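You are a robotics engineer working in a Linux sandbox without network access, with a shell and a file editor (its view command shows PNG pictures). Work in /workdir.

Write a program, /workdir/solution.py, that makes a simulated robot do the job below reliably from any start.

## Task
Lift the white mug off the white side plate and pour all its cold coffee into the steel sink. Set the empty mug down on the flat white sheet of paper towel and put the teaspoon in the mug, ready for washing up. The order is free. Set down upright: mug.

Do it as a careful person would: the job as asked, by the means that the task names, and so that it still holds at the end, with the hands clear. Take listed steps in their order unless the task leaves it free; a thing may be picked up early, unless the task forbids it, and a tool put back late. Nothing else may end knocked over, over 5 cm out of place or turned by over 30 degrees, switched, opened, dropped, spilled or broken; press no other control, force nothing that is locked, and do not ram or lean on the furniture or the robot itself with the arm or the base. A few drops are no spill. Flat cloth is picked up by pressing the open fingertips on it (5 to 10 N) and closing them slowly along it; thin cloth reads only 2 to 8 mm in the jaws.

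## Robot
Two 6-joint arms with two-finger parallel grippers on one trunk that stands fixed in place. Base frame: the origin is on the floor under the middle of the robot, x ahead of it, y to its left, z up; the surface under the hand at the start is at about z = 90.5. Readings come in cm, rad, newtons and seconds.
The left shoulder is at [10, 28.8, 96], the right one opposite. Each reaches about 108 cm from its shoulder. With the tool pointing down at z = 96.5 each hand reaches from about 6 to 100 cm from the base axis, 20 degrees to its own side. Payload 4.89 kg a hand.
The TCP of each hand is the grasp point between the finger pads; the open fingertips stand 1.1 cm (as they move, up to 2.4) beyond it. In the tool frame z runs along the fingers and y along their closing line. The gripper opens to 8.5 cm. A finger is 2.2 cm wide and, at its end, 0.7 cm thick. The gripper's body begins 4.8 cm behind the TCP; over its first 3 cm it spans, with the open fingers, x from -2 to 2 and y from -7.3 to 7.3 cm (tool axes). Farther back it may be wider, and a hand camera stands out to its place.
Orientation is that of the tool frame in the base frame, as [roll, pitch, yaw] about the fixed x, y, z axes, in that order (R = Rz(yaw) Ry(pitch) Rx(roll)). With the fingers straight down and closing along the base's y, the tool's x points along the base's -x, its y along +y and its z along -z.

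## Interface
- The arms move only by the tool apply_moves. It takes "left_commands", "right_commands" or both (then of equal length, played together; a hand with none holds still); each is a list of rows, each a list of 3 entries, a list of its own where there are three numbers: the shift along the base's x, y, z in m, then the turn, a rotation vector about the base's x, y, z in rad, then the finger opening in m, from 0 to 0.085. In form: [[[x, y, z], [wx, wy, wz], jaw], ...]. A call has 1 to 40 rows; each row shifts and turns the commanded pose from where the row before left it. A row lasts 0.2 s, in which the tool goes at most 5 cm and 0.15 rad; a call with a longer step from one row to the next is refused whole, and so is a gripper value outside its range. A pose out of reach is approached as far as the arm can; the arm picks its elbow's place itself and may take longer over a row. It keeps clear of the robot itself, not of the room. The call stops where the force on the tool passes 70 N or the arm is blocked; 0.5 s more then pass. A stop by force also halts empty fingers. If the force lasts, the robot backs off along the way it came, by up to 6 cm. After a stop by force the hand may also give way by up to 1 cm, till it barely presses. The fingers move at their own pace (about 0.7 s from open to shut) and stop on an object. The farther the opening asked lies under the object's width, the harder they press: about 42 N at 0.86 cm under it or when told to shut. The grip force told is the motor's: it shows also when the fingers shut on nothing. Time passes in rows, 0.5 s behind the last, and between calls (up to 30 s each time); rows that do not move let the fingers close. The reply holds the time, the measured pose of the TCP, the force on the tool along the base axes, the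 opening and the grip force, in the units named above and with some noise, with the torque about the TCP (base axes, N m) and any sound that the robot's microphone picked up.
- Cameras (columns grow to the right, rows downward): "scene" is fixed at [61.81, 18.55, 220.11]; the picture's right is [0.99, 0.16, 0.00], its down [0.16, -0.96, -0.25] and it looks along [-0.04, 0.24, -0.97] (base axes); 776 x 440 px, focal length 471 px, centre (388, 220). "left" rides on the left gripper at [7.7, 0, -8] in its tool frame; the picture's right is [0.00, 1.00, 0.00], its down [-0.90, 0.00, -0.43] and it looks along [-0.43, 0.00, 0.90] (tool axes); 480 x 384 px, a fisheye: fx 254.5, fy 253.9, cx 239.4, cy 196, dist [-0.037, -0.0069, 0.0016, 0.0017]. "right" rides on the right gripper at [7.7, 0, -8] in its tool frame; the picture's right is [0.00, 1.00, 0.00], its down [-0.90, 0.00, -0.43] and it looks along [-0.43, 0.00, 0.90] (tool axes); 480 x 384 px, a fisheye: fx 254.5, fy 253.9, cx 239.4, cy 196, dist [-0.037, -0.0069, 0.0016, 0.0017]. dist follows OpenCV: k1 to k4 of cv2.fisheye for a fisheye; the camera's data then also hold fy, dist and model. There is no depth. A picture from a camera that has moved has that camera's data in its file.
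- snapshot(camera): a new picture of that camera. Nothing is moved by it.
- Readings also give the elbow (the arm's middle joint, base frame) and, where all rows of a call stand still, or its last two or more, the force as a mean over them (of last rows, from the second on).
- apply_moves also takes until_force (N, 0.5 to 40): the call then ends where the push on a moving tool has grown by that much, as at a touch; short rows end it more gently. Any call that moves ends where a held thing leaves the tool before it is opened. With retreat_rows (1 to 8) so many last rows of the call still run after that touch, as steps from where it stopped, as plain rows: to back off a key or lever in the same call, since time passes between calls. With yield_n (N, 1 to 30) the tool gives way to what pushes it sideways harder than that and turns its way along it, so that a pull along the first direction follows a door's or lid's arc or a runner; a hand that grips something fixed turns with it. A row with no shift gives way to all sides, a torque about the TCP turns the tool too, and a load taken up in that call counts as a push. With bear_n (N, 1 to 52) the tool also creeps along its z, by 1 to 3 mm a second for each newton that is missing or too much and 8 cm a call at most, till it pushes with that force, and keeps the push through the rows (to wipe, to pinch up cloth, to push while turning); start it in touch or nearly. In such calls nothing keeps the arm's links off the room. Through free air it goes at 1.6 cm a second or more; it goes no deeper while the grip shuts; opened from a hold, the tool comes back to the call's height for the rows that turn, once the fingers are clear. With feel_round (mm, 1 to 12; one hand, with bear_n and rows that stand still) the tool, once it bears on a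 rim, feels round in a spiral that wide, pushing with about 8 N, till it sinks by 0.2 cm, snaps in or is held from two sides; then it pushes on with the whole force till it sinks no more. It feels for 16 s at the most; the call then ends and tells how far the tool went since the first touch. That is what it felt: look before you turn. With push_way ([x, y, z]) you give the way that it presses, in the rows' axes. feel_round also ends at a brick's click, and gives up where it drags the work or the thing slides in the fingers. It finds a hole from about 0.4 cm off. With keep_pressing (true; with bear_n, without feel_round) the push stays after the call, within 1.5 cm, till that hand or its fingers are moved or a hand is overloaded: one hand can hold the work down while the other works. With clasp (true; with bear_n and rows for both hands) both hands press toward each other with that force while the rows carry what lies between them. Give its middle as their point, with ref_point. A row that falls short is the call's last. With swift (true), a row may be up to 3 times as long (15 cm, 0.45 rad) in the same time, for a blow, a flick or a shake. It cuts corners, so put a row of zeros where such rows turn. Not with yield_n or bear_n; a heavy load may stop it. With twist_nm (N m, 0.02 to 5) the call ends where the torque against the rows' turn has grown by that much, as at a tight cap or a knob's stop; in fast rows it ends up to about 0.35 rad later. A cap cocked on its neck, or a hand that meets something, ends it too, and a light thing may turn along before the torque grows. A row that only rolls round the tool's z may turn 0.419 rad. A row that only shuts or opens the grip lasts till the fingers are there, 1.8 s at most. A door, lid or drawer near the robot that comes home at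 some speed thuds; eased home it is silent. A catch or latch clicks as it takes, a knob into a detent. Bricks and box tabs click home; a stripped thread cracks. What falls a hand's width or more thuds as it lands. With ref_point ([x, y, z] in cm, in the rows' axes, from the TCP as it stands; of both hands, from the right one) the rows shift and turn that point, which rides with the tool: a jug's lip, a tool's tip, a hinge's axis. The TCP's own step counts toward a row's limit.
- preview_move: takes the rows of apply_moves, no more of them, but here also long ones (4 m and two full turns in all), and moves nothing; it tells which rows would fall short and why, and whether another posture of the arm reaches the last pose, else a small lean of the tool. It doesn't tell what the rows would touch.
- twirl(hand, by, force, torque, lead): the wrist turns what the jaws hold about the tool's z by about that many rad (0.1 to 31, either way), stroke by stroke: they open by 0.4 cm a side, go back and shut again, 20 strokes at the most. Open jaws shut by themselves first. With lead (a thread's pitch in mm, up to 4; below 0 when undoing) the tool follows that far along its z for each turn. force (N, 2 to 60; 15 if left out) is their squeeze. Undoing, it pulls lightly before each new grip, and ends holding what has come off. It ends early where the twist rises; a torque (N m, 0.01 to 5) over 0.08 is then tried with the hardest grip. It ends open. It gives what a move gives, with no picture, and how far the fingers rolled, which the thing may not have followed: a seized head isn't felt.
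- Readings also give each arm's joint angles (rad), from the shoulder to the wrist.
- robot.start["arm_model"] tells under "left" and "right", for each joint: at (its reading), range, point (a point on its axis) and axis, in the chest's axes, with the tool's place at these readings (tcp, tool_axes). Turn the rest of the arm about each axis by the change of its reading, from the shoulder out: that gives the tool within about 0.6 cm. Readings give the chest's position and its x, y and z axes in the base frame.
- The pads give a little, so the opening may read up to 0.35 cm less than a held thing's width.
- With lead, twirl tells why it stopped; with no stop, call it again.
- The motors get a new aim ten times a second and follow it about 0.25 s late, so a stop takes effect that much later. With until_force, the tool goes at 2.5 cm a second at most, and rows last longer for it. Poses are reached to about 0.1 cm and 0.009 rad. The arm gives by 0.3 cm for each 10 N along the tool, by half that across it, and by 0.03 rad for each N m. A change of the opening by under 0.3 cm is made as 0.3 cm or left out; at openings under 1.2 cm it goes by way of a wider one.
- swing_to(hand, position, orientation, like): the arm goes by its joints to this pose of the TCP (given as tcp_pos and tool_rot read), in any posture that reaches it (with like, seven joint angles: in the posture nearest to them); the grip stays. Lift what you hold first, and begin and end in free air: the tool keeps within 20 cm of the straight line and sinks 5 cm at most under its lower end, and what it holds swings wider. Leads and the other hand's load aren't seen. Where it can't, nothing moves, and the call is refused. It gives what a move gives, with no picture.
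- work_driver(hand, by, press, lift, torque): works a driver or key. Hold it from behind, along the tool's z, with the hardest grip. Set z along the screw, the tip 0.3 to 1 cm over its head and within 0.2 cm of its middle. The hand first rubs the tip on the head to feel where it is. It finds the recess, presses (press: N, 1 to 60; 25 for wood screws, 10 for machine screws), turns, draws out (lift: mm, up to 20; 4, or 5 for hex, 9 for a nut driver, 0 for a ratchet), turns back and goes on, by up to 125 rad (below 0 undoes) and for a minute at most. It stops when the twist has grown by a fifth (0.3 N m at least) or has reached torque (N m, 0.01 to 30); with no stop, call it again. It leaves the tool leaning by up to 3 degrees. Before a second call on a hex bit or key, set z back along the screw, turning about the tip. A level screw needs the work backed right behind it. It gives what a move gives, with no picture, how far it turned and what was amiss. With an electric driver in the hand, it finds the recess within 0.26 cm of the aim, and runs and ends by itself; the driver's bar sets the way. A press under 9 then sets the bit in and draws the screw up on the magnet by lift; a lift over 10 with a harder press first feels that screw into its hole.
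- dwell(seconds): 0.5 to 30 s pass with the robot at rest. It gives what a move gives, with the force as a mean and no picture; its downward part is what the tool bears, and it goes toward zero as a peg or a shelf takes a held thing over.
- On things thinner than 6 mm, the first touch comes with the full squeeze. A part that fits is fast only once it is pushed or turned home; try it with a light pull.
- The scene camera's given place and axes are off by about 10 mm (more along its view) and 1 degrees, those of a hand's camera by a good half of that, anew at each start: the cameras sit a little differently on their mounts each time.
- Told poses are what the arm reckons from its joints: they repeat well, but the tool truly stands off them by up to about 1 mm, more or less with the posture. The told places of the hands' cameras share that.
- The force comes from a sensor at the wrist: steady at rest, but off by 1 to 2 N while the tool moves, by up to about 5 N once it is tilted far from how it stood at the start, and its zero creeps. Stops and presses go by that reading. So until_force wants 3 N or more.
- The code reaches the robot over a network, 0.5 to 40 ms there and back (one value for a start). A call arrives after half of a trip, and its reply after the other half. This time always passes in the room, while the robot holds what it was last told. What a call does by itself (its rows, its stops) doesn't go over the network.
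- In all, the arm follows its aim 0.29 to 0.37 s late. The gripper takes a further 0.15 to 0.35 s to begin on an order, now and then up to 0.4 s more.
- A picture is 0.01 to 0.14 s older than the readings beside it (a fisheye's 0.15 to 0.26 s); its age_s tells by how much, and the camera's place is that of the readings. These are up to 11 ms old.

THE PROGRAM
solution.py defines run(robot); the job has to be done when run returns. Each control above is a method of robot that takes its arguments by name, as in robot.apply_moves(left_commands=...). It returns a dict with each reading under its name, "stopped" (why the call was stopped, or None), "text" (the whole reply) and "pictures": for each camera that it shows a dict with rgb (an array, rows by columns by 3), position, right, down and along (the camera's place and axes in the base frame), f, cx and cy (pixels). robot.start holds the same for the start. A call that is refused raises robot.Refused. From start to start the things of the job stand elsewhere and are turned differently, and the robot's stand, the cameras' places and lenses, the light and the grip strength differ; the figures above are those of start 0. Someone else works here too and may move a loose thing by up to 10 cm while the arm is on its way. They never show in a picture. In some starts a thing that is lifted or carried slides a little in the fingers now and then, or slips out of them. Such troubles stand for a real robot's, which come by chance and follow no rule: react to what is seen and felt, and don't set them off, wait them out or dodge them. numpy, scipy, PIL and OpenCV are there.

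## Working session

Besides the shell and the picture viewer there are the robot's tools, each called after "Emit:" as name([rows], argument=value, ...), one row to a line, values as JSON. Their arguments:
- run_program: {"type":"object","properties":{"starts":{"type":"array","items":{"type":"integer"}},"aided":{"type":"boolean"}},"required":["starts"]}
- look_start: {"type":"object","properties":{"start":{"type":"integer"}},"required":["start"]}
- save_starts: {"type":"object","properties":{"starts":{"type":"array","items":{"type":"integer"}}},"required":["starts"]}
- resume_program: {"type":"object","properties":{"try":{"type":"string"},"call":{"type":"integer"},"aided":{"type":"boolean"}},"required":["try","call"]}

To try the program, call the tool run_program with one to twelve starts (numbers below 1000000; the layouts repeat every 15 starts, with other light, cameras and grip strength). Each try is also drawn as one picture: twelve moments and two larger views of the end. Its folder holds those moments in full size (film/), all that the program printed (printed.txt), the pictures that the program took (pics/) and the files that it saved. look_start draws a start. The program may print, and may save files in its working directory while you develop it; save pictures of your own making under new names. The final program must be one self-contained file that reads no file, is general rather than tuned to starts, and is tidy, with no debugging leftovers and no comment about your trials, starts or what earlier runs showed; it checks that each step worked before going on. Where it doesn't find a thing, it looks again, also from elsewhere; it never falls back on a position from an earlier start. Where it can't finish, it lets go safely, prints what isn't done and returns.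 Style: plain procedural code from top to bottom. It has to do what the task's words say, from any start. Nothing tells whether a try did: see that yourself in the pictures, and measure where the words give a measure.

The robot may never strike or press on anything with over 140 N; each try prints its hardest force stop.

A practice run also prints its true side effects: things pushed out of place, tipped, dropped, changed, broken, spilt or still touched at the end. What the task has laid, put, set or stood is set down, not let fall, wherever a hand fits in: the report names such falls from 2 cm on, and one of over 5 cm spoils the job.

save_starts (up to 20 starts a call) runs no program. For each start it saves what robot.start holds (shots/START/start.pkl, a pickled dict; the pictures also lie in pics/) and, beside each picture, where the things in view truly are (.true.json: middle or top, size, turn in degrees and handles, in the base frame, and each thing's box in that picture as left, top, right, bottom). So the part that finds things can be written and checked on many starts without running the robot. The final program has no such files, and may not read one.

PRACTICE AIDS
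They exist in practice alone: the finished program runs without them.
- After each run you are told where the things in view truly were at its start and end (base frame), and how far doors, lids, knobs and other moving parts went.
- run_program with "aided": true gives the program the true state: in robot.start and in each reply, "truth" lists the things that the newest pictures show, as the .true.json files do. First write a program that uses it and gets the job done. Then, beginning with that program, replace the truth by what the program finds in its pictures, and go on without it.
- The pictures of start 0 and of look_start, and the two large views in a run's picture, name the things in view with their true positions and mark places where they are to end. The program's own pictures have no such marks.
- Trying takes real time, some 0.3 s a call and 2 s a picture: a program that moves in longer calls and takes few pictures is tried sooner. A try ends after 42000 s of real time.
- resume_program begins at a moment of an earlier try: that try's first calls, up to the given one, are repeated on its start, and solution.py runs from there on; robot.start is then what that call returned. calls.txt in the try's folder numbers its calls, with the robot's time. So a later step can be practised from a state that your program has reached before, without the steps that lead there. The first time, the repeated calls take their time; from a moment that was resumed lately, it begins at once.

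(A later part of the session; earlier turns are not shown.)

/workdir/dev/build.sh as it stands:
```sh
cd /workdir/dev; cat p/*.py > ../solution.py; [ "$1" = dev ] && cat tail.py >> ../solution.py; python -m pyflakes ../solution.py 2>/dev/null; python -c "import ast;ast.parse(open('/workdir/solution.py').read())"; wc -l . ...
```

```bash
cd /workdir && cat dev/p/p_mugjob.py
```

```text
# ---------------------------------------------------------------- room for the hand

# Balls round fingers, knuckles, body, wrist and camera: x, y, z in the tool frame, and radius.
HAND_BALLS = np.array(
    [[0, side * y, z, radius] for side in (-1, 1)
     for y, z, radius in ((2, 1.3, 1.3), (2.6, -1, 1.5), (4.5, -3.5, 2), (5, -6.5, 2))]
    + [[0, 0, -7, 3.5], [0, 0, -11, 4], [0, 0, -15, 4.5], [0, 0, -20, 5], [7.7, 0, -9, 3.5]])
FINGER_CORNER = np.array([-1.1, 0, 2.36])    # the lowest point of a nearly shut, slanted hand

# Two ways to take the spoon, as pitch and distance behind its middle: to stand it up, and just to move it.
SLANTED, FROM_ABOVE = (60, 2.6), (90, 2.1)


def spoon_grasp(spoon, yaw, style, heading=None):
    """The hand's pose with its fingertips on the counter at both sides of the spoon's handle."""
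    pitch, behind = style
    heading = yaw if heading is None else heading
    return spoon - behind * flat(yaw) - tool_axes(heading, pitch) @ FINGER_CORNER, heading, pitch


def room_beside_mug(pose, place, handle):
    """The gap between the hand at a pose and the mug standing at a place."""
    balls = pose[0] + HAND_BALLS[:, :3] @ tool_axes(*pose[1:]).T
    above = np.maximum(balls[:, 2] - known["surface"] - MUG_HEIGHT, 0)
    beside = np.minimum(apart(balls, place) - MUG_RADIUS, apart(balls, place + 6.2 * flat(handle)) - 1.7)
    return np.min(np.hypot(np.maximum(beside, 0), above) - HAND_BALLS[:, 3])


def place_on_towel(handle):
    """The place near the towel's middle that is off the spoon and leaves the most room to take it."""
    spoon, yaw = known["spoon"]
    spoon_line = spoon + np.linspace(-0.5, 0.5, 15)[:, None] * SPOON_LENGTH * flat(yaw)

    def merit(place):
        rooms = [min(room_beside_mug(spoon_grasp(spoon, yaw, style), place, handle), 2.5)
                 for style in (SLANTED, FROM_ABOVE)]
        return 5 * min(apart(spoon_line, place).min(), 7) + sum(rooms) - 0.3 * apart(place, known["towel"])
    return max(grid(known["towel"], known["towel_yaw"], 3.2, 0.8).reshape(-1, 3), key=merit)


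def mug_on_towel():
    offset = (known["rim"] - known["towel"]) @ tool_axes(known["towel_yaw"], 90)
    return np.abs(offset[:2]).max() < TOWEL_SIZE[0] / 2 - MUG_RADIUS - 0.5


# ---------------------------------------------------------------- handling the mug

MUG_PITCH = 45
RIM_IN_HAND = np.array([0.18, 0, 2.52])      # ahead, left and up from the TCP, the mug upright
POUR_TILT = 104
CARRY_HEIGHT = 4.6                           # of the mug's foot over the counter
LIFT_HEIGHT = 3.6                            # just over the plate's rim: a slipping mug stays between the fingers


def rim_offset(heading):
    return RIM_IN_HAND[0] * flat(heading) + RIM_IN_HAND[2] * UP


def holding_mug():
    return hand["jaw"] == 0 and abs(jaw_width() - 2 * MUG_RADIUS) < 0.4


def disc_in_hand(robot):
    """The dark disc of the upright mug in the tool frame."""
    view = snapshot(robot, mask_fingers=False)
    point, axes = hand_pose()
    return (find_disc(view, point + RIM_IN_HAND[2] * UP, 2)[0] - point) @ axes


def mug_slide(robot):
    """How far the mug has slid in the fingers since it was gripped."""
    return np.linalg.norm(disc_in_hand(robot) - known["disc_in_hand"]) if holding_mug() else np.inf


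def release_mug(robot):
    set_jaw(robot, JAW_OPEN)
    move(robot, hand_pose()[0] - 5 * flat(hand_angles()[0]) + 2 * UP, speed=5)
    rise_to(robot, MUG_HEIGHT + 6)


def grip_mug(robot):
    """Grips the mug by its sides, over its handle if that is in reach; tells whether that worked."""
    rim = known["rim"]
    for turn in (180, 160, 200, 145, 215, 0):
        heading = (known["handle"] + turn) % 360
        grasp = rim - rim_offset(heading)
        way_in = [grasp - 6 * flat(heading) + 6 * UP, grasp - 5 * flat(heading), grasp]
        if reachable(robot, *[(point, heading, MUG_PITCH) for point in way_in]):
            break
    else:
        raise RuntimeError("the mug is out of reach")
    move(robot, way_in[0], heading, MUG_PITCH)
    for point in way_in[1:]:
        score, seen = find_mug(snapshot(robot), rim, 3)
        if score < 0.35 or apart(seen, rim) > 0.7 or not move(robot, point, speed=4, until_force=5):
            move(robot, way_in[1] if point is grasp else way_in[0], speed=5)
            move(robot, way_in[0], speed=8)
            return False
    set_jaw(robot, 0)
    if not holding_mug():
        release_mug(robot)
        return False
    known.update(disc_in_hand=disc_in_hand(robot), handle_in_hand=known["handle"] - heading)
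    return True


def lower_mug(robot):
    """Lowers the mug until it stands, lets go and draws the hand back."""
    point, heading = hand_pose()[0], hand_angles()[0]
    if holding_mug():
        lowest = known["surface"] + MUG_HEIGHT - RIM_IN_HAND[2] - 1.2
        move(robot, at_height(point, lowest), speed=1.8, until_force=4)
    known.update(mug_guesses=[point], handle=(heading + known["handle_in_hand"]) % 360)
    release_mug(robot)


def carry_pose(place, heading, height=CARRY_HEIGHT):
    rim = at_height(place, known["surface"] + height + MUG_HEIGHT)
    return rim - rim_offset(heading), heading, MUG_PITCH


def carry_mug(robot, place, heading):
    if holding_mug():
        move(robot, *carry_pose(place, heading), speed=10, turn=20)


def lift_mug(robot, most):
    """Lifts the mug and brings it over the towel, feeling whether it touches down on the way.

    If it slides by more than so much, it is stood down clear of the plate's rim and False is told."""
    start, heading = hand_pose()[0], hand_angles()[0]
    goal = carry_pose(known["towel"], (heading + heading_of(known["along"])) / 2, LIFT_HEIGHT)
    start[2] = goal[0][2]
    move(robot, start, speed=4)
    slide = mug_slide(robot)
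    for _ in range(8):
        if slide < most:
            arrived = move(robot, *goal, speed=3.7, until_force=3)
            slide = mug_slide(robot)
            if arrived and slide < most:
                return True
    way, past_rim = apart(hand_pose()[0], start), PLATE_RADIUS + MUG_RADIUS + 1.6
    if jaw_width() > MUG_RADIUS and way < PLATE_RADIUS:
        move(robot, start, heading, speed=5)
    elif jaw_width() > MUG_RADIUS and way < past_rim:
        move(robot, start + past_rim * flat(heading_of(goal[0] - start)), speed=4)
    lower_mug(robot)
    return False


def mug_tilt():
    upright = tool_axes(0, MUG_PITCH)
    return np.degrees(np.arccos(np.clip(hand_pose()[1][2] @ upright[2], -1, 1)))


def tilt_mug(robot, tilt, turn):
    """Rolls the mug sideways at turn degrees a second; it so lies on the lower finger and cannot slide out."""
    now = mug_tilt()
    tilts = np.linspace(now, tilt, int(abs(tilt - now) / turn / 0.2) + 2)[1:]
    follow(robot, [(*known["pour_pose"], step) for step in tilts])


def pour_out(robot, most):
    """Carries the mug to the sink and empties it there, unless it slides too far on the way."""
    place = known["basin"] - 8 * known["along"] - 11 * known["back"]
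    heading = heading_of(known["along"]) - 7
    rise_to(robot, CARRY_HEIGHT + MUG_HEIGHT - RIM_IN_HAND[2])
    carry_mug(robot, place, heading)
    if mug_slide(robot) > most:
        return
    known["pour_pose"] = carry_pose(place, heading)
    tilt_mug(robot, 50, 14)
    if holding_mug():
        tilt_mug(robot, POUR_TILT, 7)
        hand["reply"] = robot.dwell(seconds=4)
    tilt_mug(robot, 0, 20)


def set_mug_on_towel(robot):
    for turn in (0.45, 1, 3):
        heading = heading_of(known["along"] + turn * known["back"])
        place = place_on_towel(heading + known["handle_in_hand"])
        point = carry_pose(place, heading)[0]
        if reachable(robot, (point, heading, MUG_PITCH), (point - 6 * flat(heading) - 5 * UP, heading, MUG_PITCH)):
            break
    carry_mug(robot, place, heading)
    lower_mug(robot)


def settle_mug(robot, move_it=False):
    """Works until the mug is seen standing empty on the towel; gives that view."""
    for attempt in range(8):
        view = locate_mug(robot)
        if known["emptied"]:
            locate_towel(robot, view)
            known["placed"] = mug_on_towel()
            if known["placed"] and not move_it:
                return view
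        most_slide = 1.2 if attempt < 4 else 2.0
        if grip_mug(robot) and lift_mug(robot, most_slide):
            if not known["emptied"]:
                pour_out(robot, most_slide + 0.3)
            set_mug_on_towel(robot)
            move_it = False
    raise RuntimeError("the mug would not stay in the fingers")
```

```bash
cd /workdir && cat dev/p/d_mug.py dev/p/e_spoon.py dev/p/n_move.py dev/p/o_survey.py
```

```text
# ---------------------------------------------------------------- mug

def ring_mask(radius, width, step):
    """Weights of a ring, with the row and column offsets of their cells."""
    size = round((radius + width) / step)
    offsets = np.mgrid[-size:size + 1, -size:size + 1] * step
    return np.clip(1 - np.abs(np.hypot(*offsets) - radius) / width, 0, 1), offsets


def circle_score(light, radius, step, contrast):
    """For each middle of a circle: does it get lighter outward all round?"""
    rises = np.nan_to_num(np.gradient(light)) / step
    rises /= np.hypot(*rises) + contrast
    ring, offsets = ring_mask(radius, step, step)
    return sum(cv2.filter2D(rise, -1, ring / ring.sum() * offset / radius, borderType=cv2.BORDER_CONSTANT)
               for rise, offset in zip(rises, offsets))


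def fit_circle(view, middle, radius, reach, least):
    """Fits a level circle to the edge near it: its middle, and the share of it that was seen."""
    ways = np.array([flat(heading) for heading in range(0, 360, 6)])
    for _ in range(2):
        pixels, good = find_edges(view, "light", middle + radius * ways, ways, reach, 0.05, least)
        if good.sum() < 15:
            return middle, 0.0
        fit = least_squares(lambda guess: edge_errors(view, guess + radius * ways, ways, pixels)[good],
                            middle, loss="soft_l1", f_scale=0.5)
        middle = fit.x
    return middle, np.sum(np.abs(fit.fun) < 1.5) / len(ways)


def find_mug(view, near, reach):
    """The white mug is a light rim and inner wall round something dark: its score and the rim's middle."""
    step = 0.15
    points = grid(at_height(near, known["surface"] + MUG_HEIGHT + 0.3), 0, reach + 5, step)
    light = sample(view, "light", points)
    rim = masked_mean(light, ring_mask(RIM_RADIUS + 0.1, 0.2, step)[0])
    inside = (ring_mask(0, DISC_RADIUS - 0.5, step)[0] > 0).astype(np.uint8)
    darkest = cv2.erode(cv2.blur(np.nan_to_num(light, nan=6), (7, 7)), inside)
    wall = masked_mean(light, ring_mask(RIM_RADIUS - 0.5, 0.2, step)[0])
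    white = np.clip((wall - np.nanpercentile(view["light"], 70) + 1.9) / 0.7, 0, 1)
    score = circle_score(light, RIM_RADIUS, step, 0.2) * np.clip((rim - darkest) / 0.7, 0, 1) * white
    score[apart(points, near) > reach] = np.nan
    return best_place(score, points)


def find_disc(view, rim, reach):
    """The dark disc in the mug, which is the coffee or else the bottom: its middle and the share seen."""
    found = []
    for depth in np.arange(1.5, 15, 0.4):
        points = grid(rim - UP * depth, 0, reach + 4, 0.12)
        score = circle_score(sample(view, "light", points), DISC_RADIUS, 0.12, 2.0)
        found.append(best_place(np.where(apart(points, rim) < reach, score, np.nan), points))
    return fit_circle(view, max(found, key=lambda disc: disc[0])[1], DISC_RADIUS, 0.5, 0.12)


def find_bar(view, middle, radii, headings):
    """The narrow bar that runs outward from a middle at one of the headings: its contrast and heading."""
    ways = np.array([flat(heading) for heading in headings])
    points = middle + radii[:, None, None] * ways
    right, bar, left = (sample(view, "light", points + side * np.cross(UP, ways)) for side in (-0.85, 0, 0.85))
    ridge = np.clip(np.nan_to_num(np.abs(bar - right) + np.abs(bar - left) - np.abs(right - left)), 0, 0.4)
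    middle_of_bar = np.argmax(cv2.GaussianBlur(ridge, (0, 0), 2).mean(axis=0))
    return cv2.dilate(ridge, np.ones((1, 7))).mean(axis=0)[middle_of_bar], headings[middle_of_bar] % 360


# ---------------------------------------------------------------- spoon

def bowl_oval(long, wide, count):
    """Points round the bowl's middle but for the neck: along, across and up from the spoon's middle."""
    angles = np.linspace(0.7 - np.pi, np.pi - 0.7, count)
    return np.column_stack([BOWL_AT + long * np.cos(angles), wide * np.sin(angles), np.full(count, 1.2)])


def handle_lines(sides, first=-6.8, last=1.4):
    """Points on lines along the handle."""
    return np.array([[along, side, np.interp(along, [-5, 0.5], [0.2, 1.25])]
                     for side in sides for along in np.arange(first, last, 0.4)])


BOWL = np.concatenate([bowl_oval(2.1, 1.2, 24), bowl_oval(1.6, 0.8, 16), bowl_oval(0.9, 0.4, 8)])
ROUND_BOWL = bowl_oval(3.1, 2.1, 28)
HANDLE = handle_lines([-0.25, 0.25])
BESIDE_HANDLE = handle_lines([-1.25, 1.25])
PAST_HANDLE = handle_lines([-0.25, 0.25], -10.5, -7.7)


def spoon_scores(view, poses):
    """For each (x, y, heading): is there a speckled bowl with a line for a handle, and calm around them?"""
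    ahead = np.array([flat(heading) for heading in poses[:, 2]])
    frames = np.stack([ahead, np.cross(UP, ahead), np.broadcast_to(UP, ahead.shape)], axis=1)
    middles = np.column_stack([poses[:, :2], np.full(len(poses), known["surface"])])

    def values(layer, part):
        return sample(view, layer, middles[:, None] + part @ frames)

    def mean(layer, part, unseen):
        return np.nan_to_num(values(layer, part), nan=unseen).mean(axis=1)

    specks = np.sort(np.nan_to_num(values("specks", BOWL)), axis=1)
    bowl = specks[:, :len(BOWL) * 2 // 3].mean(axis=1) - 0.7 * mean("specks", ROUND_BOWL, 0.2)
    handle = mean("lines", HANDLE, 0) - 0.7 * mean("lines", BESIDE_HANDLE, 0.3) - 0.4 * mean("lines", PAST_HANDLE, 0.3)
    right, left = np.split(values("light", BESIDE_HANDLE), 2, axis=1)
    alike = np.nan_to_num(1 / (1 + ((right - left) / 0.3) ** 2), nan=0.5).mean(axis=1)
    return np.sqrt(np.clip(bowl, 0, 1) * np.clip(handle, 0, 1) * alike)


def find_spoon(view, near, reach):
    """The lying spoon: its score, its middle and the heading from its handle to its bowl."""
    step = 0.3
    points = grid(at_height(near, known["surface"] + 1.2), 0, reach + BOWL_AT + 4, step)
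    specks = sample(view, "specks", points)
    bowls = masked_mean(specks, ring_mask(0, 2.2, step)[0]) - masked_mean(specks, ring_mask(3.2, 0.6, step)[0])
    bowls[(apart(points, near) > reach + BOWL_AT) | over_basin(points, 1.5)] = np.nan

    def scores_of(poses):
        return spoon_scores(view, poses) * (apart(poses, near) < reach)

    found = []
    for _ in range(10):
        bowl = best_place(bowls, points)[1]
        bowls[apart(points, bowl) < 2] = np.nan
        poses = np.array([[*(bowl - BOWL_AT * flat(heading))[:2], heading] for heading in range(0, 360, 3)])
        pose = poses[np.argmax(scores_of(poses))]
        for size in (0.4, 0.2, 0.1, 0.05):
            poses = pose + size * np.mgrid[-2:3, -2:3, -10:11:5].reshape(3, -1).T
            scores = scores_of(poses)
            pose = poses[np.argmax(scores)]
        found.append((scores.max(), at_height(pose, known["surface"]), pose[2] % 360))
    return max(found, key=lambda spoon: spoon[0])


# ---------------------------------------------------------------- moving the left hand

DOWN_PITCH = 64.5        # the camera then looks straight down


def hand_pose():
    reply = hand["reply"]
    return np.array(reply["left_tcp_pos"], float), Rotation.from_euler("xyz", reply["left_tool_rot"]).as_matrix()


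def hand_angles():
    """Heading and pitch; the heading is counted on past a full turn, as the wrist is."""
    axes = hand_pose()[1]
    heading = heading_of(np.cross(UP, axes[:, 1]))
    heading += 360 * round((hand["heading"] - heading) / 360)
    return heading, np.degrees(np.arctan2(-axes[2, 2], axes[2, 0]))


def jaw_width():
    return hand["reply"]["left_gripper_width"]


def rows_through(poses):
    point, axes = hand_pose()
    rows = []
    for target, *angles in poses:
        goal = tool_axes(*angles)
        turn = Rotation.from_matrix(goal @ axes.T).as_rotvec()
        rows.append([((target - point) / 100).tolist(), turn.tolist(), hand["jaw"] / 100])
        point, axes = target, goal
    return rows


def between(first, last, shares):
    return [tuple(a + (b - a) * share for a, b in zip(first, last)) for share in shares]


def reachable(robot, *poses):
    """Can the hand go through these (point, heading, pitch) in turn?"""
    corners = [(hand_pose()[0], *hand_angles()), *poses]
    path = [pose for leg in zip(corners, poses) for pose in between(*leg, (0.25, 0.5, 0.75, 1))]
    return "every row is in reach" in robot.preview_move(left_commands=rows_through(path))["text"]


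def follow(robot, poses, **options):
    """Plays the poses, one a row, until they end, a touch is felt or the load is lost."""
    for first in range(0, len(poses), 40):
        part = poses[first:first + 40]
        hand["heading"] = (part[0][1] + part[-1][1]) / 2
        hand["reply"] = robot.apply_moves(left_commands=rows_through(part), **options)
        stopped = hand["reply"]["stopped"]
        if stopped and ("until_force" in options or "left the tool" in stopped):
            return
        if stopped:
            raise RuntimeError(f"the arm was stopped: {stopped}")


def move(robot, point, heading=None, pitch=None, speed=18, turn=33, **options):
    """An eased straight move, at most speed cm and turn degrees a second; tells whether it got there."""
    now = (hand_pose()[0], *hand_angles())
    goal = (point, now[1] if heading is None else heading, now[2] if pitch is None else pitch)
    seconds = 1.5 * max(np.linalg.norm(point - now[0]) / speed, np.hypot(goal[1] - now[1], goal[2] - now[2]) / turn)
    shares = np.linspace(0, 1, max(2, int(np.ceil(seconds / 0.2))) + 1)[1:]
    follow(robot, between(now, goal, shares ** 2 * (3 - 2 * shares)), **options)
    return np.linalg.norm(hand_pose()[0] - point) < 0.5


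def rise_to(robot, height, speed=10):
    """Straight up to a height over the counter."""
    point = hand_pose()[0]
    if point[2] < known["surface"] + height - 0.5:
        move(robot, at_height(point, known["surface"] + height), speed=speed)


def stand_still(robot, rows):
    hand["reply"] = robot.apply_moves(left_commands=[[[0, 0, 0], [0, 0, 0], hand["jaw"] / 100]] * rows)


def set_jaw(robot, opening):
    hand["jaw"] = opening
    stand_still(robot, 3)


def snapshot(robot, mask_fingers=True):
    """A hand picture, taken at rest because pictures lag behind the readings."""
    stand_still(robot, 1)
    picture = robot.snapshot(camera="left")["pictures"]["left"]
    return make_view(picture, *hand_pose(), jaw_width() if mask_fingers else None)


def look_pose(target, distance, heading, pitch=DOWN_PITCH):
    return target - tool_axes(heading, pitch) @ (CAMERA_AT + distance * CAMERA_WAY), heading, pitch


def look(robot, target, distance, heading, pitch=DOWN_PITCH):
    """Points the hand's camera at a target from a distance and takes a picture."""
    hand["jaw"] = JAW_OPEN
    move(robot, *look_pose(target, distance, heading, pitch))
    return snapshot(robot)


# ---------------------------------------------------------------- looking round

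def best(findings):
    return max(findings, key=lambda finding: finding[0])


def survey_towel(robot, views):
    """Finds the towel and measures it, the counter's height and the camera's mount from three sides."""
    home = hand_pose()[0]
    score, towel, yaw = best(find_towel(view, home + [20, 0, 0], 65) for view in views)
    for heading in (135, 90, 45, 20):
        if score < 0.6:
            move(robot, home, heading, DOWN_PITCH)
            score, towel, yaw = find_towel(snapshot(robot), home + [20, 0, 0], 65)
    if score < 0.6:
        raise RuntimeError("the paper towel was not found")
    for _ in range(3):
        known["camera_fix"] = np.zeros(6)
        close, towels = [], []
        for heading, pitch in ((200, 100), (135, 70), (45, 62)):
            close.append(look(robot, towel - 4 * flat(heading_of(towel)), 33, heading, pitch))
            score, seen, yaw = find_towel(close[-1], towel, 16)
            towel = seen if score > 0.5 else towel
            towels.append((towel, yaw))
        middle, yaw, share = calibrate(close, towels)
        if share > 0.6:
            known.update(surface=middle[2] - 0.2, towel=middle - 0.2 * UP, towel_yaw=yaw)
            return close
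    raise RuntimeError("the paper towel could not be measured")


def survey_sink(robot, views):
    """Finds the basin and the counter's directions: along it toward the sink, and back from its edge."""
    views, last = list(views), None
    for turn in (0, -30, 30, 0):
        score, sink, yaw = find_sink(views)
        ways = [flat(yaw + quarter) for quarter in (0, 90, 180, 270)]
        along = max(ways, key=lambda way: way @ (sink - known["towel"]))
        back = np.cross(along, UP) * np.sign(np.cross(along, UP) @ sink)
        if last is not None and score > 0.09 and apart(sink, last) < 2.5:
            known.update(basin=sink - BASIN_AHEAD * back, along=along, back=back)
            return
        last = sink
        views.append(look(robot, known["towel"] + 28 * along, 42, heading_of(along) + turn, 45))
    raise RuntimeError("the sink was not found")


def counter_spot(beside, behind):
    """A place on the counter: so far beside the sink, and so far behind its front edge."""
    front = known["basin"] + (BASIN_AHEAD - SINK_SIZE[1] / 2) * known["back"]
    return front - (SINK_SIZE[0] / 2 + beside) * known["along"] + behind * known["back"]


def search_spots(robot, guesses):
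    """The guesses and then a sweep of the counter, as far as the camera gets over them clear of the wall."""
    sweep = [counter_spot(beside, behind) for beside in (12, 34, 54, -10) for behind in (4, 22)]
    for spot in guesses + sweep:
        if (spot - known["basin"]) @ known["back"] < 6 and reachable(
                robot, look_pose(at_height(spot, known["surface"]), 33, heading_of(known["back"]))):
            yield spot


def survey(robot):
    pictures = robot.start["pictures"]
    scene, first = make_view(pictures["scene"]), make_view(pictures["left"], *hand_pose(), jaw_width())
    close = survey_towel(robot, [first, scene])
    survey_sink(robot, [first] + close)
    mugs = sorted((find_mug(view, known["towel"], 45) for view in [scene] + close), key=lambda mug: -mug[0])
    known["mug_guesses"] = [rim for score, rim in mugs if score > 0.55 and not over_basin(rim, 0)]
    known["spoon"] = best(find_spoon(view, known["towel"], 35) for view in close)[1:]


def locate_mug(robot):
    """Looks into the mug from above and notes its rim, its handle and whether it is empty; gives the view."""
    handle = known.get("handle")
    heading = heading_of(known["back"]) if handle is None else (handle + 180) % 360
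    for guess in search_spots(robot, known["mug_guesses"]):
        for _ in range(3):
            view = look(robot, at_height(guess, known["surface"] + MUG_HEIGHT), 21, heading)
            score, rim = find_mug(view, guess, 16)
            if score < 0.58 or over_basin(rim, 0):
                break
            if apart(rim, guess) < 2:
                rim, share = fit_circle(view, rim, RIM_RADIUS, 0.35, 0.02)
                if share < 0.5:
                    break
                disc, share = find_disc(view, rim, 1)
                if not known["emptied"] and share > 0.6:
                    known["emptied"] = rim[2] - disc[2] > MUG_DEPTH - 0.9
                    rim = at_height(disc, rim[2])
                rim[2] = np.clip(rim[2], known["surface"] + MUG_HEIGHT, known["surface"] + MUG_HEIGHT + 1.5)
                headings = np.arange(360) if handle is None else handle + np.arange(-30, 31)
                contrast, seen = find_bar(view, rim - 1.6 * UP, np.arange(4.8, 7, 0.2), headings)
                known.update(rim=rim, mug_guesses=[rim], handle=seen if handle is None or contrast > 0.18 else handle)
                return view
            guess = rim
    raise RuntimeError("no upright white mug was found")


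def locate_towel(robot, view):
    """Finds the towel again, in the given view or else from other sides."""
    for heading in (None, 45, 135, 200):
        if heading is not None:
            view = look(robot, known["towel"], 34, heading)
        score, towel, yaw = find_towel(view, known["towel"], 16, known["rim"])
        if score > 0.5:
            known.update(towel=towel, towel_yaw=yaw)
            return
    raise RuntimeError("the paper towel was not found again")


def locate_spoon(robot):
    """Looks at the spoon from above, until two views agree on its place."""
    headings = [np.clip(hand_angles()[0], 45, 135), 200]
    for guess in search_spots(robot, [known["spoon"][0]] * 2):
        heading = headings.pop(0) if headings else heading_of(known["back"])
        for _ in range(3):
            score, spoon, yaw = find_spoon(look(robot, guess, 27, heading), guess, 18)
            if score < 0.4:
                break
            if apart(spoon, guess) < 1.5:
                known["spoon"] = (spoon, yaw)
                return
            guess = spoon
    raise RuntimeError("the teaspoon was not found")
```

```bash
cd /workdir && cat dev/p/q_spoonjob.py dev/tail.py dev/tail_drop.py dev/s4.py
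```

```text
# ---------------------------------------------------------------- handling the spoon

SPOON_JAW = 3.0
TRAVEL_HEIGHT = 17       # the hand then clears the mug
STAND_PITCH = 130        # the slanted hold then has the spoon nearly upright


def holding_spoon():
    return hand["jaw"] == 0 and jaw_width() > 0.14


def spoon_in_hand(points):
    """Points of the spoon, from its middle, in the tool frame of the slanted hold."""
    return (points + [SLANTED[1], 0, 0]) @ tool_axes(0, SLANTED[0]) + FINGER_CORNER


def choose_grasp(robot, spoon, yaw, style):
    """A heading in reach for this style of grasp that is clear of the mug, or None."""
    for skew in (0, 3, -3, 6, -6, 9, -9, 13, -13):
        for heading in (yaw + skew, yaw + skew + (360 if yaw < 180 else -360)):
            point, _, pitch = pose = spoon_grasp(spoon, yaw, style, heading)
            if not -60 < heading < 420 or room_beside_mug(pose, known["rim"], known["handle"]) < 1:
                continue
            over = at_height(point, known["surface"] + TRAVEL_HEIGHT)
            if reachable(robot, (over, heading, pitch), (point, heading - 3, pitch), (point, heading + 3, pitch)):
                return heading
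    return None


def take_spoon(robot, style, heading):
    """Goes down on the spoon, looking twice that it is still there, grips and lifts it."""
    spoon, yaw = known["spoon"]
    point, _, pitch = spoon_grasp(spoon, yaw, style, heading)
    hand["jaw"] = SPOON_JAW
    move(robot, at_height(point, known["surface"] + TRAVEL_HEIGHT), heading, pitch)
    for height, speed in ((3.5, 8), (0.8, 5)):
        score, seen, turned = find_spoon(snapshot(robot), spoon, 2)
        there = score > 0.25 and apart(seen, spoon) < 1.2 and flat(turned) @ flat(yaw) > np.cos(np.radians(8))
        point = spoon_grasp(seen, turned, style, heading)[0]
        if not there or not move(robot, point + height * UP, speed=speed, until_force=8):
            rise_to(robot, TRAVEL_HEIGHT)
            return False
    move(robot, point - UP, speed=1, until_force=4)
    known["spoon_hold"] = (style, heading)
    move(robot, hand_pose()[0] + 0.15 * UP)
    set_jaw(robot, 0)
    move(robot, hand_pose()[0] + 3 * UP, speed=5)
    if not holding_spoon():
        set_jaw(robot, SPOON_JAW)
    rise_to(robot, TRAVEL_HEIGHT)
    return holding_spoon()


def lay_spoon(robot, spoon, yaw, style, heading):
    """Lays the held spoon on the counter."""
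    point, _, pitch = spoon_grasp(spoon, yaw, style, heading)
    rise_to(robot, TRAVEL_HEIGHT)
    move(robot, at_height(point, known["surface"] + TRAVEL_HEIGHT), heading, pitch)
    if holding_spoon():
        move(robot, point + 1.2 * UP, speed=8, until_force=8)
        move(robot, point - UP, speed=1, until_force=3)
        known["spoon"] = (spoon, yaw)
    set_jaw(robot, SPOON_JAW)
    rise_to(robot, TRAVEL_HEIGHT)


def stand_spoon_in_mug(robot):
    """Lowers the spoon bowl first to the mug's bottom and lets go; keeps hold if it is not in the mug."""
    rim = known["rim"]
    heading = max((180, 150, 210), key=lambda heading: min(-flat(heading) @ flat(known["handle"]), -0.5))
    tip = tool_axes(heading, STAND_PITCH) @ spoon_in_hand(np.array([SPOON_LENGTH / 2, 0, 0.9]))
    over = rim + 2.5 * UP - tip
    move(robot, over, heading, STAND_PITCH)
    for depth, ahead in ((2, 0), (8, 1.3)):
        score, seen = find_mug(snapshot(robot), rim, 3)
        there = holding_spoon() and score > 0.3 and apart(seen, rim) < 1
        if not there or not move(robot, rim - depth * UP + ahead * flat(heading) - tip, speed=4, until_force=4):
            break
    else:
        move(robot, rim - (MUG_DEPTH + 0.8) * UP + 1.5 * flat(heading) - tip, speed=1.2, until_force=3)
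        view = snapshot(robot)
        point, axes = hand_pose()
        if np.nanmean(sample(view, "lines", point + spoon_in_hand(BOWL)[None] @ axes.T)) < 0.12:
            set_jaw(robot, 2)
            move(robot, point - 7 * axes[:, 2], speed=5)
    move(robot, at_height(hand_pose()[0], over[2]), speed=6)


def move_spoon(robot):
    """Stands the spoon in the mug, or first lays it aside if the mug is in the hand's way.

    Tells whether the hand could get at the spoon at all."""
    locate_spoon(robot)
    spoon, yaw = known["spoon"]
    heading = choose_grasp(robot, spoon, yaw, SLANTED)
    if heading is not None:
        if take_spoon(robot, SLANTED, heading):
            stand_spoon_in_mug(robot)
            if holding_spoon():
                lay_spoon(robot, spoon, yaw, SLANTED, heading)
        return True
    heading = choose_grasp(robot, spoon, yaw, FROM_ABOVE)
    if heading is None:
        return False
    if take_spoon(robot, FROM_ABOVE, heading):
        aside = heading_of(known["along"])
        spot = max((counter_spot(beside, -1) for beside in (12, 18, 24)), key=lambda spot: min(
            room_beside_mug(spoon_grasp(spot, aside, SLANTED), known["rim"], known["handle"]), 2.5))
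        lay_spoon(robot, spot, aside, FROM_ABOVE, aside)
    return True


def signs_of_spoon(view):
    """Grows when a bowl shows against the mug's smooth bottom and something narrow sticks out over its rim."""
    rim = known["rim"]
    bottom = grid(rim - (MUG_DEPTH - 0.75) * UP, 0, 2.4, 0.1)
    bowl = np.nanmean(sample(view, "specks", bottom)[apart(bottom, rim) < 2.4])
    bar = find_bar(view, rim, np.arange(4.3, 5.2, 0.1), known["handle"] + np.arange(28, 333))[0]
    return bowl + bar / 2


# ---------------------------------------------------------------- the job

def let_go(robot):
    """Puts down whatever is held."""
    if holding_mug():
        if mug_tilt() > 5:
            tilt_mug(robot, 0, 20)
        rise_to(robot, CARRY_HEIGHT + MUG_HEIGHT - RIM_IN_HAND[2])
        set_mug_on_towel(robot)
    elif holding_spoon():
        rise_to(robot, TRAVEL_HEIGHT + 8)
        lay_spoon(robot, *known["spoon"], *known["spoon_hold"])


def do_job(robot):
    survey(robot)
    without_spoon = signs_of_spoon(settle_mug(robot))
    for _ in range(8):
        got_at_spoon = move_spoon(robot)
        if signs_of_spoon(settle_mug(robot, move_it=not got_at_spoon)) > without_spoon + 0.13:
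            return
    raise RuntimeError("the teaspoon was not seen in the mug")


def run(robot):
    known.clear()
    known.update(surface=SURFACE_GUESS, camera_fix=np.zeros(6), emptied=False, placed=False)
    hand.update(reply=robot.start, heading=180.0, jaw=JAW_OPEN)
    try:
        do_job(robot)
        print("Done: the mug stands empty on the paper towel, with the teaspoon in it.")
    except (RuntimeError, robot.Refused) as trouble:
        steps = {"pouring the coffee out": known["emptied"], "setting the mug on the paper towel": known["placed"],
                 "putting the teaspoon in the mug": False}
        print(f"Gave up, as {trouble}. Not done: " + "; ".join(step for step, done in steps.items() if not done))
    try:
        let_go(robot)
        rise_to(robot, TRAVEL_HEIGHT + 10)
    except (RuntimeError, robot.Refused) as trouble:
        print(f"The hand could not be drawn clear, as {trouble}.")


import pickle as _pk, time as _time
_LOG=[];_VIEWS=[]
def _fmt(x):
    if isinstance(x,dict): return 'view'
    if isinstance(x,(tuple,list)): return '('+' '.join(_fmt(k) for k in x)+')'
    if isinstance(x,np.ndarray): return '['+' '.join('%.2f'%k for k in x.ravel()[:6])+']'
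    if isinstance(x,(float,np.floating)): return '%.2f'%x
    return str(x)
_depth=[0]
def _wrap(name):
    f=globals()[name]
    def g(*a,**k):
        _depth[0]+=1
        try: r=f(*a,**k)
        finally: _depth[0]-=1
        R=hand['reply'];_LOG.append(f"{R['time_s']:6.1f} p{len(_VIEWS)-1:<2} "+' '*_depth[0]+f"{name} -> {_fmt(r)}"+(f"   tcp {R['left_tcp_pos']} w {R['left_gripper_width']} g {R['left_grasp_force']} F {R['left_contact_force']}" if name in('grip_mug','lift_mug','take_spoon','mug_slide','set_jaw') else '')+(f" rim {_fmt(known['rim'])} h {known['handle']} e {known['emptied']}" if name=='locate_mug' else ''))
        return r
    globals()[name]=g
for _n in 'find_towel find_sink calibrate find_mug find_disc find_bar find_spoon locate_mug grip_mug lift_mug mug_slide tilt_mug mug_tilt pour_out place_on_towel lower_mug choose_grasp take_spoon lay_spoon stand_spoon_in_mug set_jaw signs_of_spoon'.split(): _wrap(_n)
_mv=make_view
def make_view(picture,tcp=None,axes=None,jaw=None):
    _VIEWS.append(dict(picture,tag='p%d'%len(_VIEWS),tcp=(tcp,axes),jaw=jaw,width=7.7 if jaw is None else jaw,known=dict(known)));return _mv(picture,tcp,axes,jaw)
_fl=follow
def follow(robot,poses,**o):
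    try: _fl(robot,poses,**o)
    finally:
        R=hand['reply'];extra=[l[:90] for l in R['text'].split('\n') if not l.startswith(('left_','right_','time_s','chest','stopped','left joints allow'))]
        if R['stopped'] or extra: _LOG.append(f"{R['time_s']:6.1f}     STOP {(R['stopped'] or '')[:60]} {R['left_tcp_pos']} {extra}")
_run=run
def run(robot):
    try: _run(robot)
    finally:
        open('log.txt','w').write('\n'.join(_LOG)+'\n');_pk.dump(_VIEWS,open('views.pkl','wb'))
        print('pictures',len(_VIEWS),'grips',sum('grip_mug' in l for l in _LOG),'spoon takes',sum('take_spoon' in l for l in _LOG))


_rt=rows_through;_drop={'d':None,'done':False,'fresh':False}
def rows_through(poses):
    rows=_rt(poses)
    if _drop.get('slack_now'):
        _drop['slack_now']=False
        for r in rows[:-3]: r[2]=0.081
    if not _drop['done'] and holding_mug() and apart(poses[-1][0],known['rim'])>15:
        ks=[k for k,p in enumerate(poses) if apart(p[0],known['rim'])>=_drop['d']]
        if ks:
            _drop['done']=_drop['fresh']=True
            for k in ks[:5]: rows[k][2]=0.081
            print('own drop at',_drop['d'],'slack',_drop['slack'])
    return rows
_ms=mug_slide
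def mug_slide(robot):
    if _drop['fresh']:
        _drop['fresh']=False;stand_still(robot,3);_drop['slack_now']=_drop['slack']
    return _ms(robot)
def move_spoon(robot): raise RuntimeError('test ends')
def pour_out(robot,most):
    lower_mug(robot);raise RuntimeError('test ends')
_run2=run
def run(robot):
    T=[t for t in robot.start['truth'] if t['name']=='teaspoon'][0]
    _drop['d'],_drop['slack']={167:(5,1),40:(12.3,0),-38:(9.3,0),-6:(10.2,0),11:(13.3,0),21:(11,1),154:(9,1),62:(12.6,1)}.get(round(T['yaw']),(7,0))
    _run2(robot)
import sys,re,glob,numpy as np
for r in sorted(sum([glob.glob(f'/workdir/runs/{a}_start*') for a in sys.argv[1:]],[])):
    L=open(r+'/log.txt').read().split('\n');out=[];d0=None;low=None
    num=lambda s:np.array([float(k) for k in re.findall(r'-?\d+\.?\d*',s)])
    for i,l in enumerate(L):
        if 'grip_mug -> True' in l:
            d0=num(L[i-1].split('->')[1])[2]-num(l.split('tcp')[1])[2];out.append('| g%s'%(l+' g ?').split(' g ')[1].split()[0]);z0=num(l.split('tcp')[1])[2]
        if 'mug_sits_well' in l and 'find_disc' in L[i-1]: out.append('%.1f'%(d0-num(L[i-1].split('->')[1])[2]+num(l.split('tcp')[1])[2]))
        if 'pour_out' in l: out.append('P')
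        if 'lower_mug' in l:
            k=[x for x in L[i-3:i] if 'set_jaw' in x]
            if k: out.append('down %.1f'%(num(k[0].split('tcp')[1])[2]-z0+0.65))
        if 'left the tool' in l: out.append('LOST@%.0f'%num(l.split('[')[1])[2])
        if 'take_spoon' in l: out.append('sp'+l.split('->')[1].split()[0][0]+l.split(' w ')[1].split()[0])
    print(r.split('/')[-1],' '.join(out))
```

```bash
cd /workdir && ls -d runs/024* && for d in runs/024*; do echo == $d; cat $d/printed.txt | head -5; grep -n -A14 "grip_mug -> True" $d/log.txt | cut -c1-170 | head -24; done
```

```text
runs/024_start27
runs/024_start28
runs/024_start29
runs/024_start32
runs/024_start33
runs/024_start35
== runs/024_start27
own drop at 12.3 slack 0
Gave up, as test ends. Not done: pouring the coffee out; setting the mug on the paper towel; putting the teaspoon in the mug
pictures 18 grips 2 spoon takes 0
24:  47.8 p9  grip_mug -> True   tcp [86.78, 20.4, 98.92] w 7.76 g 25.4 F [1.2, -2.2, 2.3]
25-  50.7 p10   find_disc -> ([86.93 20.59 98.24] 0.77)
26-  50.7 p10  mug_slide -> 0.06   tcp [86.83, 20.42, 101.95] w 7.76 g 25.2 F [1.7, -1.5, -2.8]
27-  58.0     STOP stopped in row 27 (left hand): the force on the tool changed [78.36, 30.0, 101.98] []
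28-  61.2 p11   find_disc -> ([78.57 30.76 94.47] 1.00)
29-  61.2 p11  mug_slide -> 3.95   tcp [78.32, 30.0, 102.03] w 7.8 g 25.8 F [-0.4, -1.9, 1.0]
30-  64.7     STOP stopped in row 5 (left hand): the force on the tool changed  [76.6, 32.0, 102.03] []
31-  66.4 p11   set_jaw -> None   tcp [76.6, 32.0, 102.02] w 8.52 g 0.1 F [0.9, -2.3, 1.1]
32-  70.1 p11  lower_mug -> None
33-  70.1 p11 lift_mug -> False   tcp [74.65, 27.41, 106.92] w 8.52 g 0.0 F [0.8, -2.2, 1.1]
34-  72.8 p12  find_mug -> (0.83 [76.76 32.78 101.26])
35-  72.8 p12  find_disc -> ([76.83 32.76 94.47] 1.00)
36-  72.8 p12  find_bar -> (0.23 277.02)
37-  72.8 p12 locate_mug -> view rim [76.83 32.76 100.96] h 277.02214120559864 e False
38-  76.4 p13  find_mug -> (0.78 [76.68 32.61 101.26])
--
42:  86.9 p15 grip_mug -> True   tcp [76.84, 32.57, 98.43] w 7.76 g 25.9 F [-0.6, -2.6, 0.2]
43-  90.0 p16   find_disc -> ([76.79 32.77 98.17] 1.00)
44-  90.0 p16  mug_slide -> 0.04   tcp [76.81, 32.61, 101.97] w 7.76 g 26.0 F [-1.4, -2.3, -4.5]
45-  95.9 p17   find_disc -> ([70.72 38.89 98.23] 1.00)
46-  95.9 p17  mug_slide -> 0.03   tcp [70.82, 38.72, 102.06] w 7.76 g 25.2 F [-2.0, -2.2, -4.9]
47-  95.9 p17 lift_mug -> True   tcp [70.82, 38.72, 102.06] w 7.76 g 25.2 F [-2.0, -2.2, -4.9]
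48-  99.9     STOP stopped in row 16 (left hand): the force on the tool changed [70.78, 38.69, 98.44] []
49- 101.6 p17  set_jaw -> None   tcp [70.79, 38.7, 98.44] w 8.52 g 0.1 F [-1.9, -2.6, -0.5]
== runs/024_start28
own drop at 9.3 slack 0
Gave up, as test ends. Not done: pouring the coffee out; setting the mug on the paper towel; putting the teaspoon in the mug
pictures 19 grips 2 spoon takes 0
25:  50.2 p10 grip_mug -> True   tcp [86.82, 20.32, 98.97] w 7.75 g 35.1 F [-1.0, -1.0, -0.6]
26-  53.2 p11   find_disc -> ([87.16 20.49 98.07] 0.65)
27-  53.2 p11  mug_slide -> 0.13   tcp [86.87, 20.36, 101.87] w 7.72 g 34.4 F [-0.5, -0.9, -5.1]
28-  58.8     STOP stopped in row 22 (left hand): the force on the tool changed [81.13, 26.8, 101.97] []
29-  61.6 p12   find_disc -> ([81.32 27.23 95.31] 0.73)
30-  61.6 p12  mug_slide -> 2.87   tcp [81.14, 26.72, 102.0] w 7.79 g 36.4 F [0.2, -1.2, 3.5]
31-  66.6     STOP stopped in row 5 (left hand): the force on the tool changed  [86.82, 20.41, 101.83] []
32-  68.3 p12   set_jaw -> None   tcp [86.85, 20.39, 101.83] w 8.53 g 0.1 F [-0.9, -1.0, -0.4]
33-  72.1 p12  lower_mug -> None
34-  72.1 p12 lift_mug -> False   tcp [83.24, 16.93, 106.81] w 8.53 g 0.0 F [-0.9, -0.7, -0.9]
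35-  74.8 p13  find_mug -> (0.81 [87.01 20.79 101.17])
36-  74.8 p13  find_disc -> ([87.11 20.77 95.23] 1.00)
37-  74.8 p13  find_bar -> (0.40 222.55)
38-  74.8 p13 locate_mug -> view rim [87.11 20.77 101.53] h 222.55005139018493 e False
39-  77.7 p14  find_mug -> (0.80 [87.26 20.92 101.17])
--
43:  88.0 p16 grip_mug -> True   tcp [87.01, 20.7, 99.04] w 7.75 g 34.9 F [-0.5, -1.3, -0.7]
44-  91.0 p17   find_disc -> ([87.17 20.73 98.16] 0.77)
45-  91.0 p17  mug_slide -> 0.06   tcp [87.04, 20.68, 101.91] w 7.75 g 35.4 F [-1.0, -0.7, -5.0]
46- 105.3 p18   find_disc -> ([70.88 38.72 97.90] 0.55)
47- 105.3 p18  mug_slide -> 0.32   tcp [70.75, 38.67, 101.98] w 7.75 g 34.9 F [0.3, -0.4, -3.6]
48- 105.3 p18 lift_mug -> True   tcp [70.75, 38.67, 101.98] w 7.75 g 34.9 F [0.3, -0.4, -3.6]
49- 109.3     STOP stopped in row 16 (left hand): the force on the tool changed [70.7, 38.71, 98.46] []
50- 111.0 p18  set_jaw -> None   tcp [70.7, 38.71, 98.46] w 8.53 g 0.1 F [-0.2, -0.2, 0.6]
== runs/024_start29
own drop at 10.2 slack 0
Gave up, as test ends. Not done: pouring the coffee out; setting the mug on the paper towel; putting the teaspoon in the mug
pictures 18 grips 2 spoon takes 0
24:  46.9 p9  grip_mug -> True   tcp [90.43, 16.8, 99.07] w 7.7 g 31.8 F [-0.1, 0.3, -0.3]
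25-  49.6 p10   find_disc -> ([90.59 16.87 98.25] 0.98)
26-  49.6 p10  mug_slide -> 0.02   tcp [90.44, 16.82, 101.98] w 7.7 g 31.8 F [-0.9, 0.4, -4.4]
27-  55.7     STOP stopped in row 24 (left hand): the force on the tool changed [83.78, 24.33, 102.06] []
28-  58.2 p11   find_disc -> ([84.18 24.82 95.32] 1.00)
29-  58.2 p11  mug_slide -> 3.03   tcp [83.8, 24.29, 102.04] w 7.92 g 31.6 F [-1.3, 0.8, -0.2]
30-  64.2     STOP stopped in row 9 (left hand): the force on the tool changed  [80.12, 28.36, 101.2] []
31-  66.7 p11   set_jaw -> None   tcp [80.12, 28.37, 101.11] w 8.53 g 0.1 F [-0.6, 1.4, 0.4]
32-  70.4 p11  lower_mug -> None
33-  70.4 p11 lift_mug -> False   tcp [77.84, 23.94, 107.02] w 8.53 g 0.1 F [-0.6, 0.4, -0.5]
34-  72.8 p12  find_mug -> (0.83 [80.43 28.74 101.27])
35-  72.8 p12  find_disc -> ([80.46 28.74 94.33] 1.00)
36-  72.8 p12  find_bar -> (0.18 272.86)
37-  72.8 p12 locate_mug -> view rim [80.46 28.74 100.97] h 272.8606738175438 e False
38-  76.3 p13  find_mug -> (0.82 [80.46 28.74 101.27])
--
42:  86.4 p15 grip_mug -> True   tcp [80.45, 28.54, 98.46] w 7.88 g 31.7 F [1.1, 1.1, -0.2]
43-  89.3 p16   find_disc -> ([80.49 28.80 98.22] 0.98)
44-  89.3 p16  mug_slide -> 0.04   tcp [80.46, 28.54, 101.99] w 7.88 g 31.6 F [0.3, 1.5, -4.9]
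45-  95.3 p17   find_disc -> ([74.24 35.43 98.28] 1.00)
46-  95.3 p17  mug_slide -> 0.05   tcp [74.29, 35.15, 102.0] w 7.88 g 32.1 F [0.4, 1.5, -4.3]
47-  95.3 p17 lift_mug -> True   tcp [74.29, 35.15, 102.0] w 7.88 g 32.1 F [0.4, 1.5, -4.3]
48-  99.1     STOP stopped in row 16 (left hand): the force on the tool changed [74.28, 35.13, 98.48] []
49- 100.7 p17  set_jaw -> None   tcp [74.28, 35.13, 98.49] w 8.53 g 0.1 F [0.4, 2.0, -0.2]
== runs/024_start32
own drop at 11 slack 1
Gave up, as no upright white mug was found. Not done: pouring the coffee out; setting the mug on the paper towel; putting the teaspoon in the mug
pictures 23 grips 2 spoon takes 0
25:  48.8 p10 grip_mug -> True   tcp [83.16, 23.91, 98.54] w 7.75 g 24.5 F [-0.7, 1.5, -0.9]
26-  51.8 p11   find_disc -> ([83.38 24.14 98.06] 0.77)
27-  51.8 p11  mug_slide -> 0.08   tcp [83.2, 23.91, 101.74] w 7.75 g 24.4 F [-0.2, 0.7, -4.6]
28-  58.4     STOP stopped in row 25 (left hand): the force on the tool changed [75.86, 32.25, 101.75] []
29-  60.8 p12   find_disc -> ([76.74 33.14 94.82] 0.87)
30-  60.8 p12  mug_slide -> 3.39   tcp [75.82, 32.22, 101.79] w 7.84 g 24.8 F [-0.1, 0.6, -1.3]
31-  67.1 p12   set_jaw -> None   tcp [73.02, 35.43, 102.2] w 8.52 g 0.0 F [-0.4, 0.7, -1.1]
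32-  70.7 p12  lower_mug -> None
33-  70.7 p12 lift_mug -> False   tcp [70.8, 30.99, 106.69] w 8.52 g 0.1 F [-0.2, 0.8, -1.1]
34-  73.2 p13  find_mug -> (0.58 [71.20 34.10 100.98])
35-  75.2 p14  find_mug -> (0.78 [71.20 34.10 100.98])
36-  75.2 p14  find_disc -> ([72.80 33.64 94.08] 0.62)
37-  75.2 p14  find_bar -> (0.40 265.68)
38-  75.2 p14 locate_mug -> view rim [72.80 33.64 100.68] h 265.6819698012097 e False
39-  78.3 p15  find_mug -> (0.52 [71.00 34.54 100.98])
== runs/024_start33
own drop at 9 slack 1
Gave up, as test ends. Not done: pouring the coffee out; setting the mug on the paper towel; putting the teaspoon in the mug
pictures 20 grips 2 spoon takes 0
25:  48.6 p10 grip_mug -> True   tcp [86.94, 20.36, 99.05] w 7.75 g 28.4 F [1.9, -0.9, 4.5]
26-  51.4 p11   find_disc -> ([87.12 20.46 98.26] 0.98)
27-  51.4 p11  mug_slide -> 0.03   tcp [86.95, 20.35, 102.04] w 7.73 g 28.8 F [1.1, -1.5, -2.5]
28-  57.0     STOP stopped in row 22 (left hand): the force on the tool changed [81.09, 26.88, 102.02] []
29-  59.4 p12   find_disc -> ([81.49 27.68 95.27] 1.00)
30-  59.4 p12  mug_slide -> 3.10   tcp [81.12, 26.86, 102.04] w 7.8 g 28.6 F [0.8, -2.5, 1.8]
31-  64.8 p12   set_jaw -> None   tcp [86.86, 20.44, 102.15] w 8.52 g 0.0 F [0.7, -0.3, 1.9]
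32-  68.4 p12  lower_mug -> None
33-  68.4 p12 lift_mug -> False   tcp [83.33, 16.98, 107.0] w 8.52 g 0.1 F [1.0, -1.2, 1.2]
34-  70.9 p13  find_mug -> (0.89 [85.22 23.43 101.32])
35-  72.8 p14  find_mug -> (0.87 [85.22 23.43 101.32])
36-  72.8 p14  find_disc -> ([85.35 23.36 94.67] 1.00)
37-  72.8 p14  find_bar -> (0.39 241.43)
38-  72.8 p14 locate_mug -> view rim [85.35 23.36 101.56] h 241.4340681884628 e False
39-  75.9 p15  find_mug -> (0.84 [85.20 23.66 101.32])
--
43:  86.4 p17 grip_mug -> True   tcp [85.25, 23.18, 99.02] w 7.75 g 29.4 F [0.3, -2.1, 1.8]
44-  89.2 p18   find_disc -> ([85.45 23.31 98.25] 1.00)
45-  89.2 p18  mug_slide -> 0.04   tcp [85.28, 23.16, 101.99] w 7.75 g 28.9 F [0.7, -2.2, -3.0]
46- 101.7 p19   find_disc -> ([70.81 38.89 98.37] 1.00)
47- 101.7 p19  mug_slide -> 0.04   tcp [70.79, 38.63, 102.1] w 7.75 g 29.1 F [-0.9, -3.7, -3.0]
48- 101.7 p19 lift_mug -> True   tcp [70.79, 38.63, 102.1] w 7.75 g 29.1 F [-0.9, -3.7, -3.0]
49- 105.6     STOP stopped in row 16 (left hand): the force on the tool changed [70.83, 38.67, 98.46] []
50- 107.0 p19  set_jaw -> None   tcp [70.83, 38.67, 98.47] w 8.52 g 0.2 F [-1.0, -3.4, 1.4]
== runs/024_start35
own drop at 12.6 slack 1
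Gave up, as no upright white mug was found. Not done: pouring the coffee out; setting the mug on the paper towel; putting the teaspoon in the mug
pictures 21 grips 1 spoon takes 0
25:  48.9 p10 grip_mug -> True   tcp [83.29, 24.01, 98.91] w 7.72 g 40.2 F [-0.4, 1.5, 1.1]
26-  51.7 p11   find_disc -> ([83.51 24.13 98.12] 1.00)
27-  51.7 p11  mug_slide -> 0.04   tcp [83.36, 24.0, 101.86] w 7.72 g 40.2 F [-0.9, 0.5, -3.5]
28-  58.7     STOP stopped in row 27 (left hand): the force on the tool changed [75.19, 33.2, 101.88] []
29-  61.1 p12   find_disc -> ([76.62 33.70 95.23] 0.97)
30-  61.1 p12  mug_slide -> 3.40   tcp [75.16, 33.12, 102.01] w 7.72 g 37.9 F [-0.5, 0.2, 3.0]
31-  63.4     STOP stopped in row 7 (left hand): the held thing left the tool;  [73.05, 35.69, 101.86] []
32-  65.8 p12   set_jaw -> None   tcp [73.02, 35.68, 101.81] w 8.53 g 0.2 F [-0.7, 1.3, 1.7]
33-  69.5 p12  lower_mug -> None
34-  69.5 p12 lift_mug -> False   tcp [71.26, 31.08, 106.84] w 8.53 g 0.1 F [-0.2, 1.6, 1.0]
35-  71.9 p13  find_mug -> (0.45 [87.45 40.34 101.13])
36-  75.1 p14  find_mug -> (0.43 [61.31 42.92 101.13])
37-  78.2 p15  find_mug -> (0.39 [66.08 47.70 101.13])
38-  82.2 p16  find_mug -> (0.28 [66.96 37.72 101.13])
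39-  85.3 p17  find_mug -> (0.38 [91.84 40.39 101.13])
```

```bash
cd /workdir && bash dev/build.sh dev && cp solution.py dev/sol_v4.py && sed -i "s/'mug_sits_well' in l/('mug_sits_well' in l or 'mug_slide' in l)/" dev/s4.py && grep -c truth solution.py
```

```text
1035 ../solution.py
0
```

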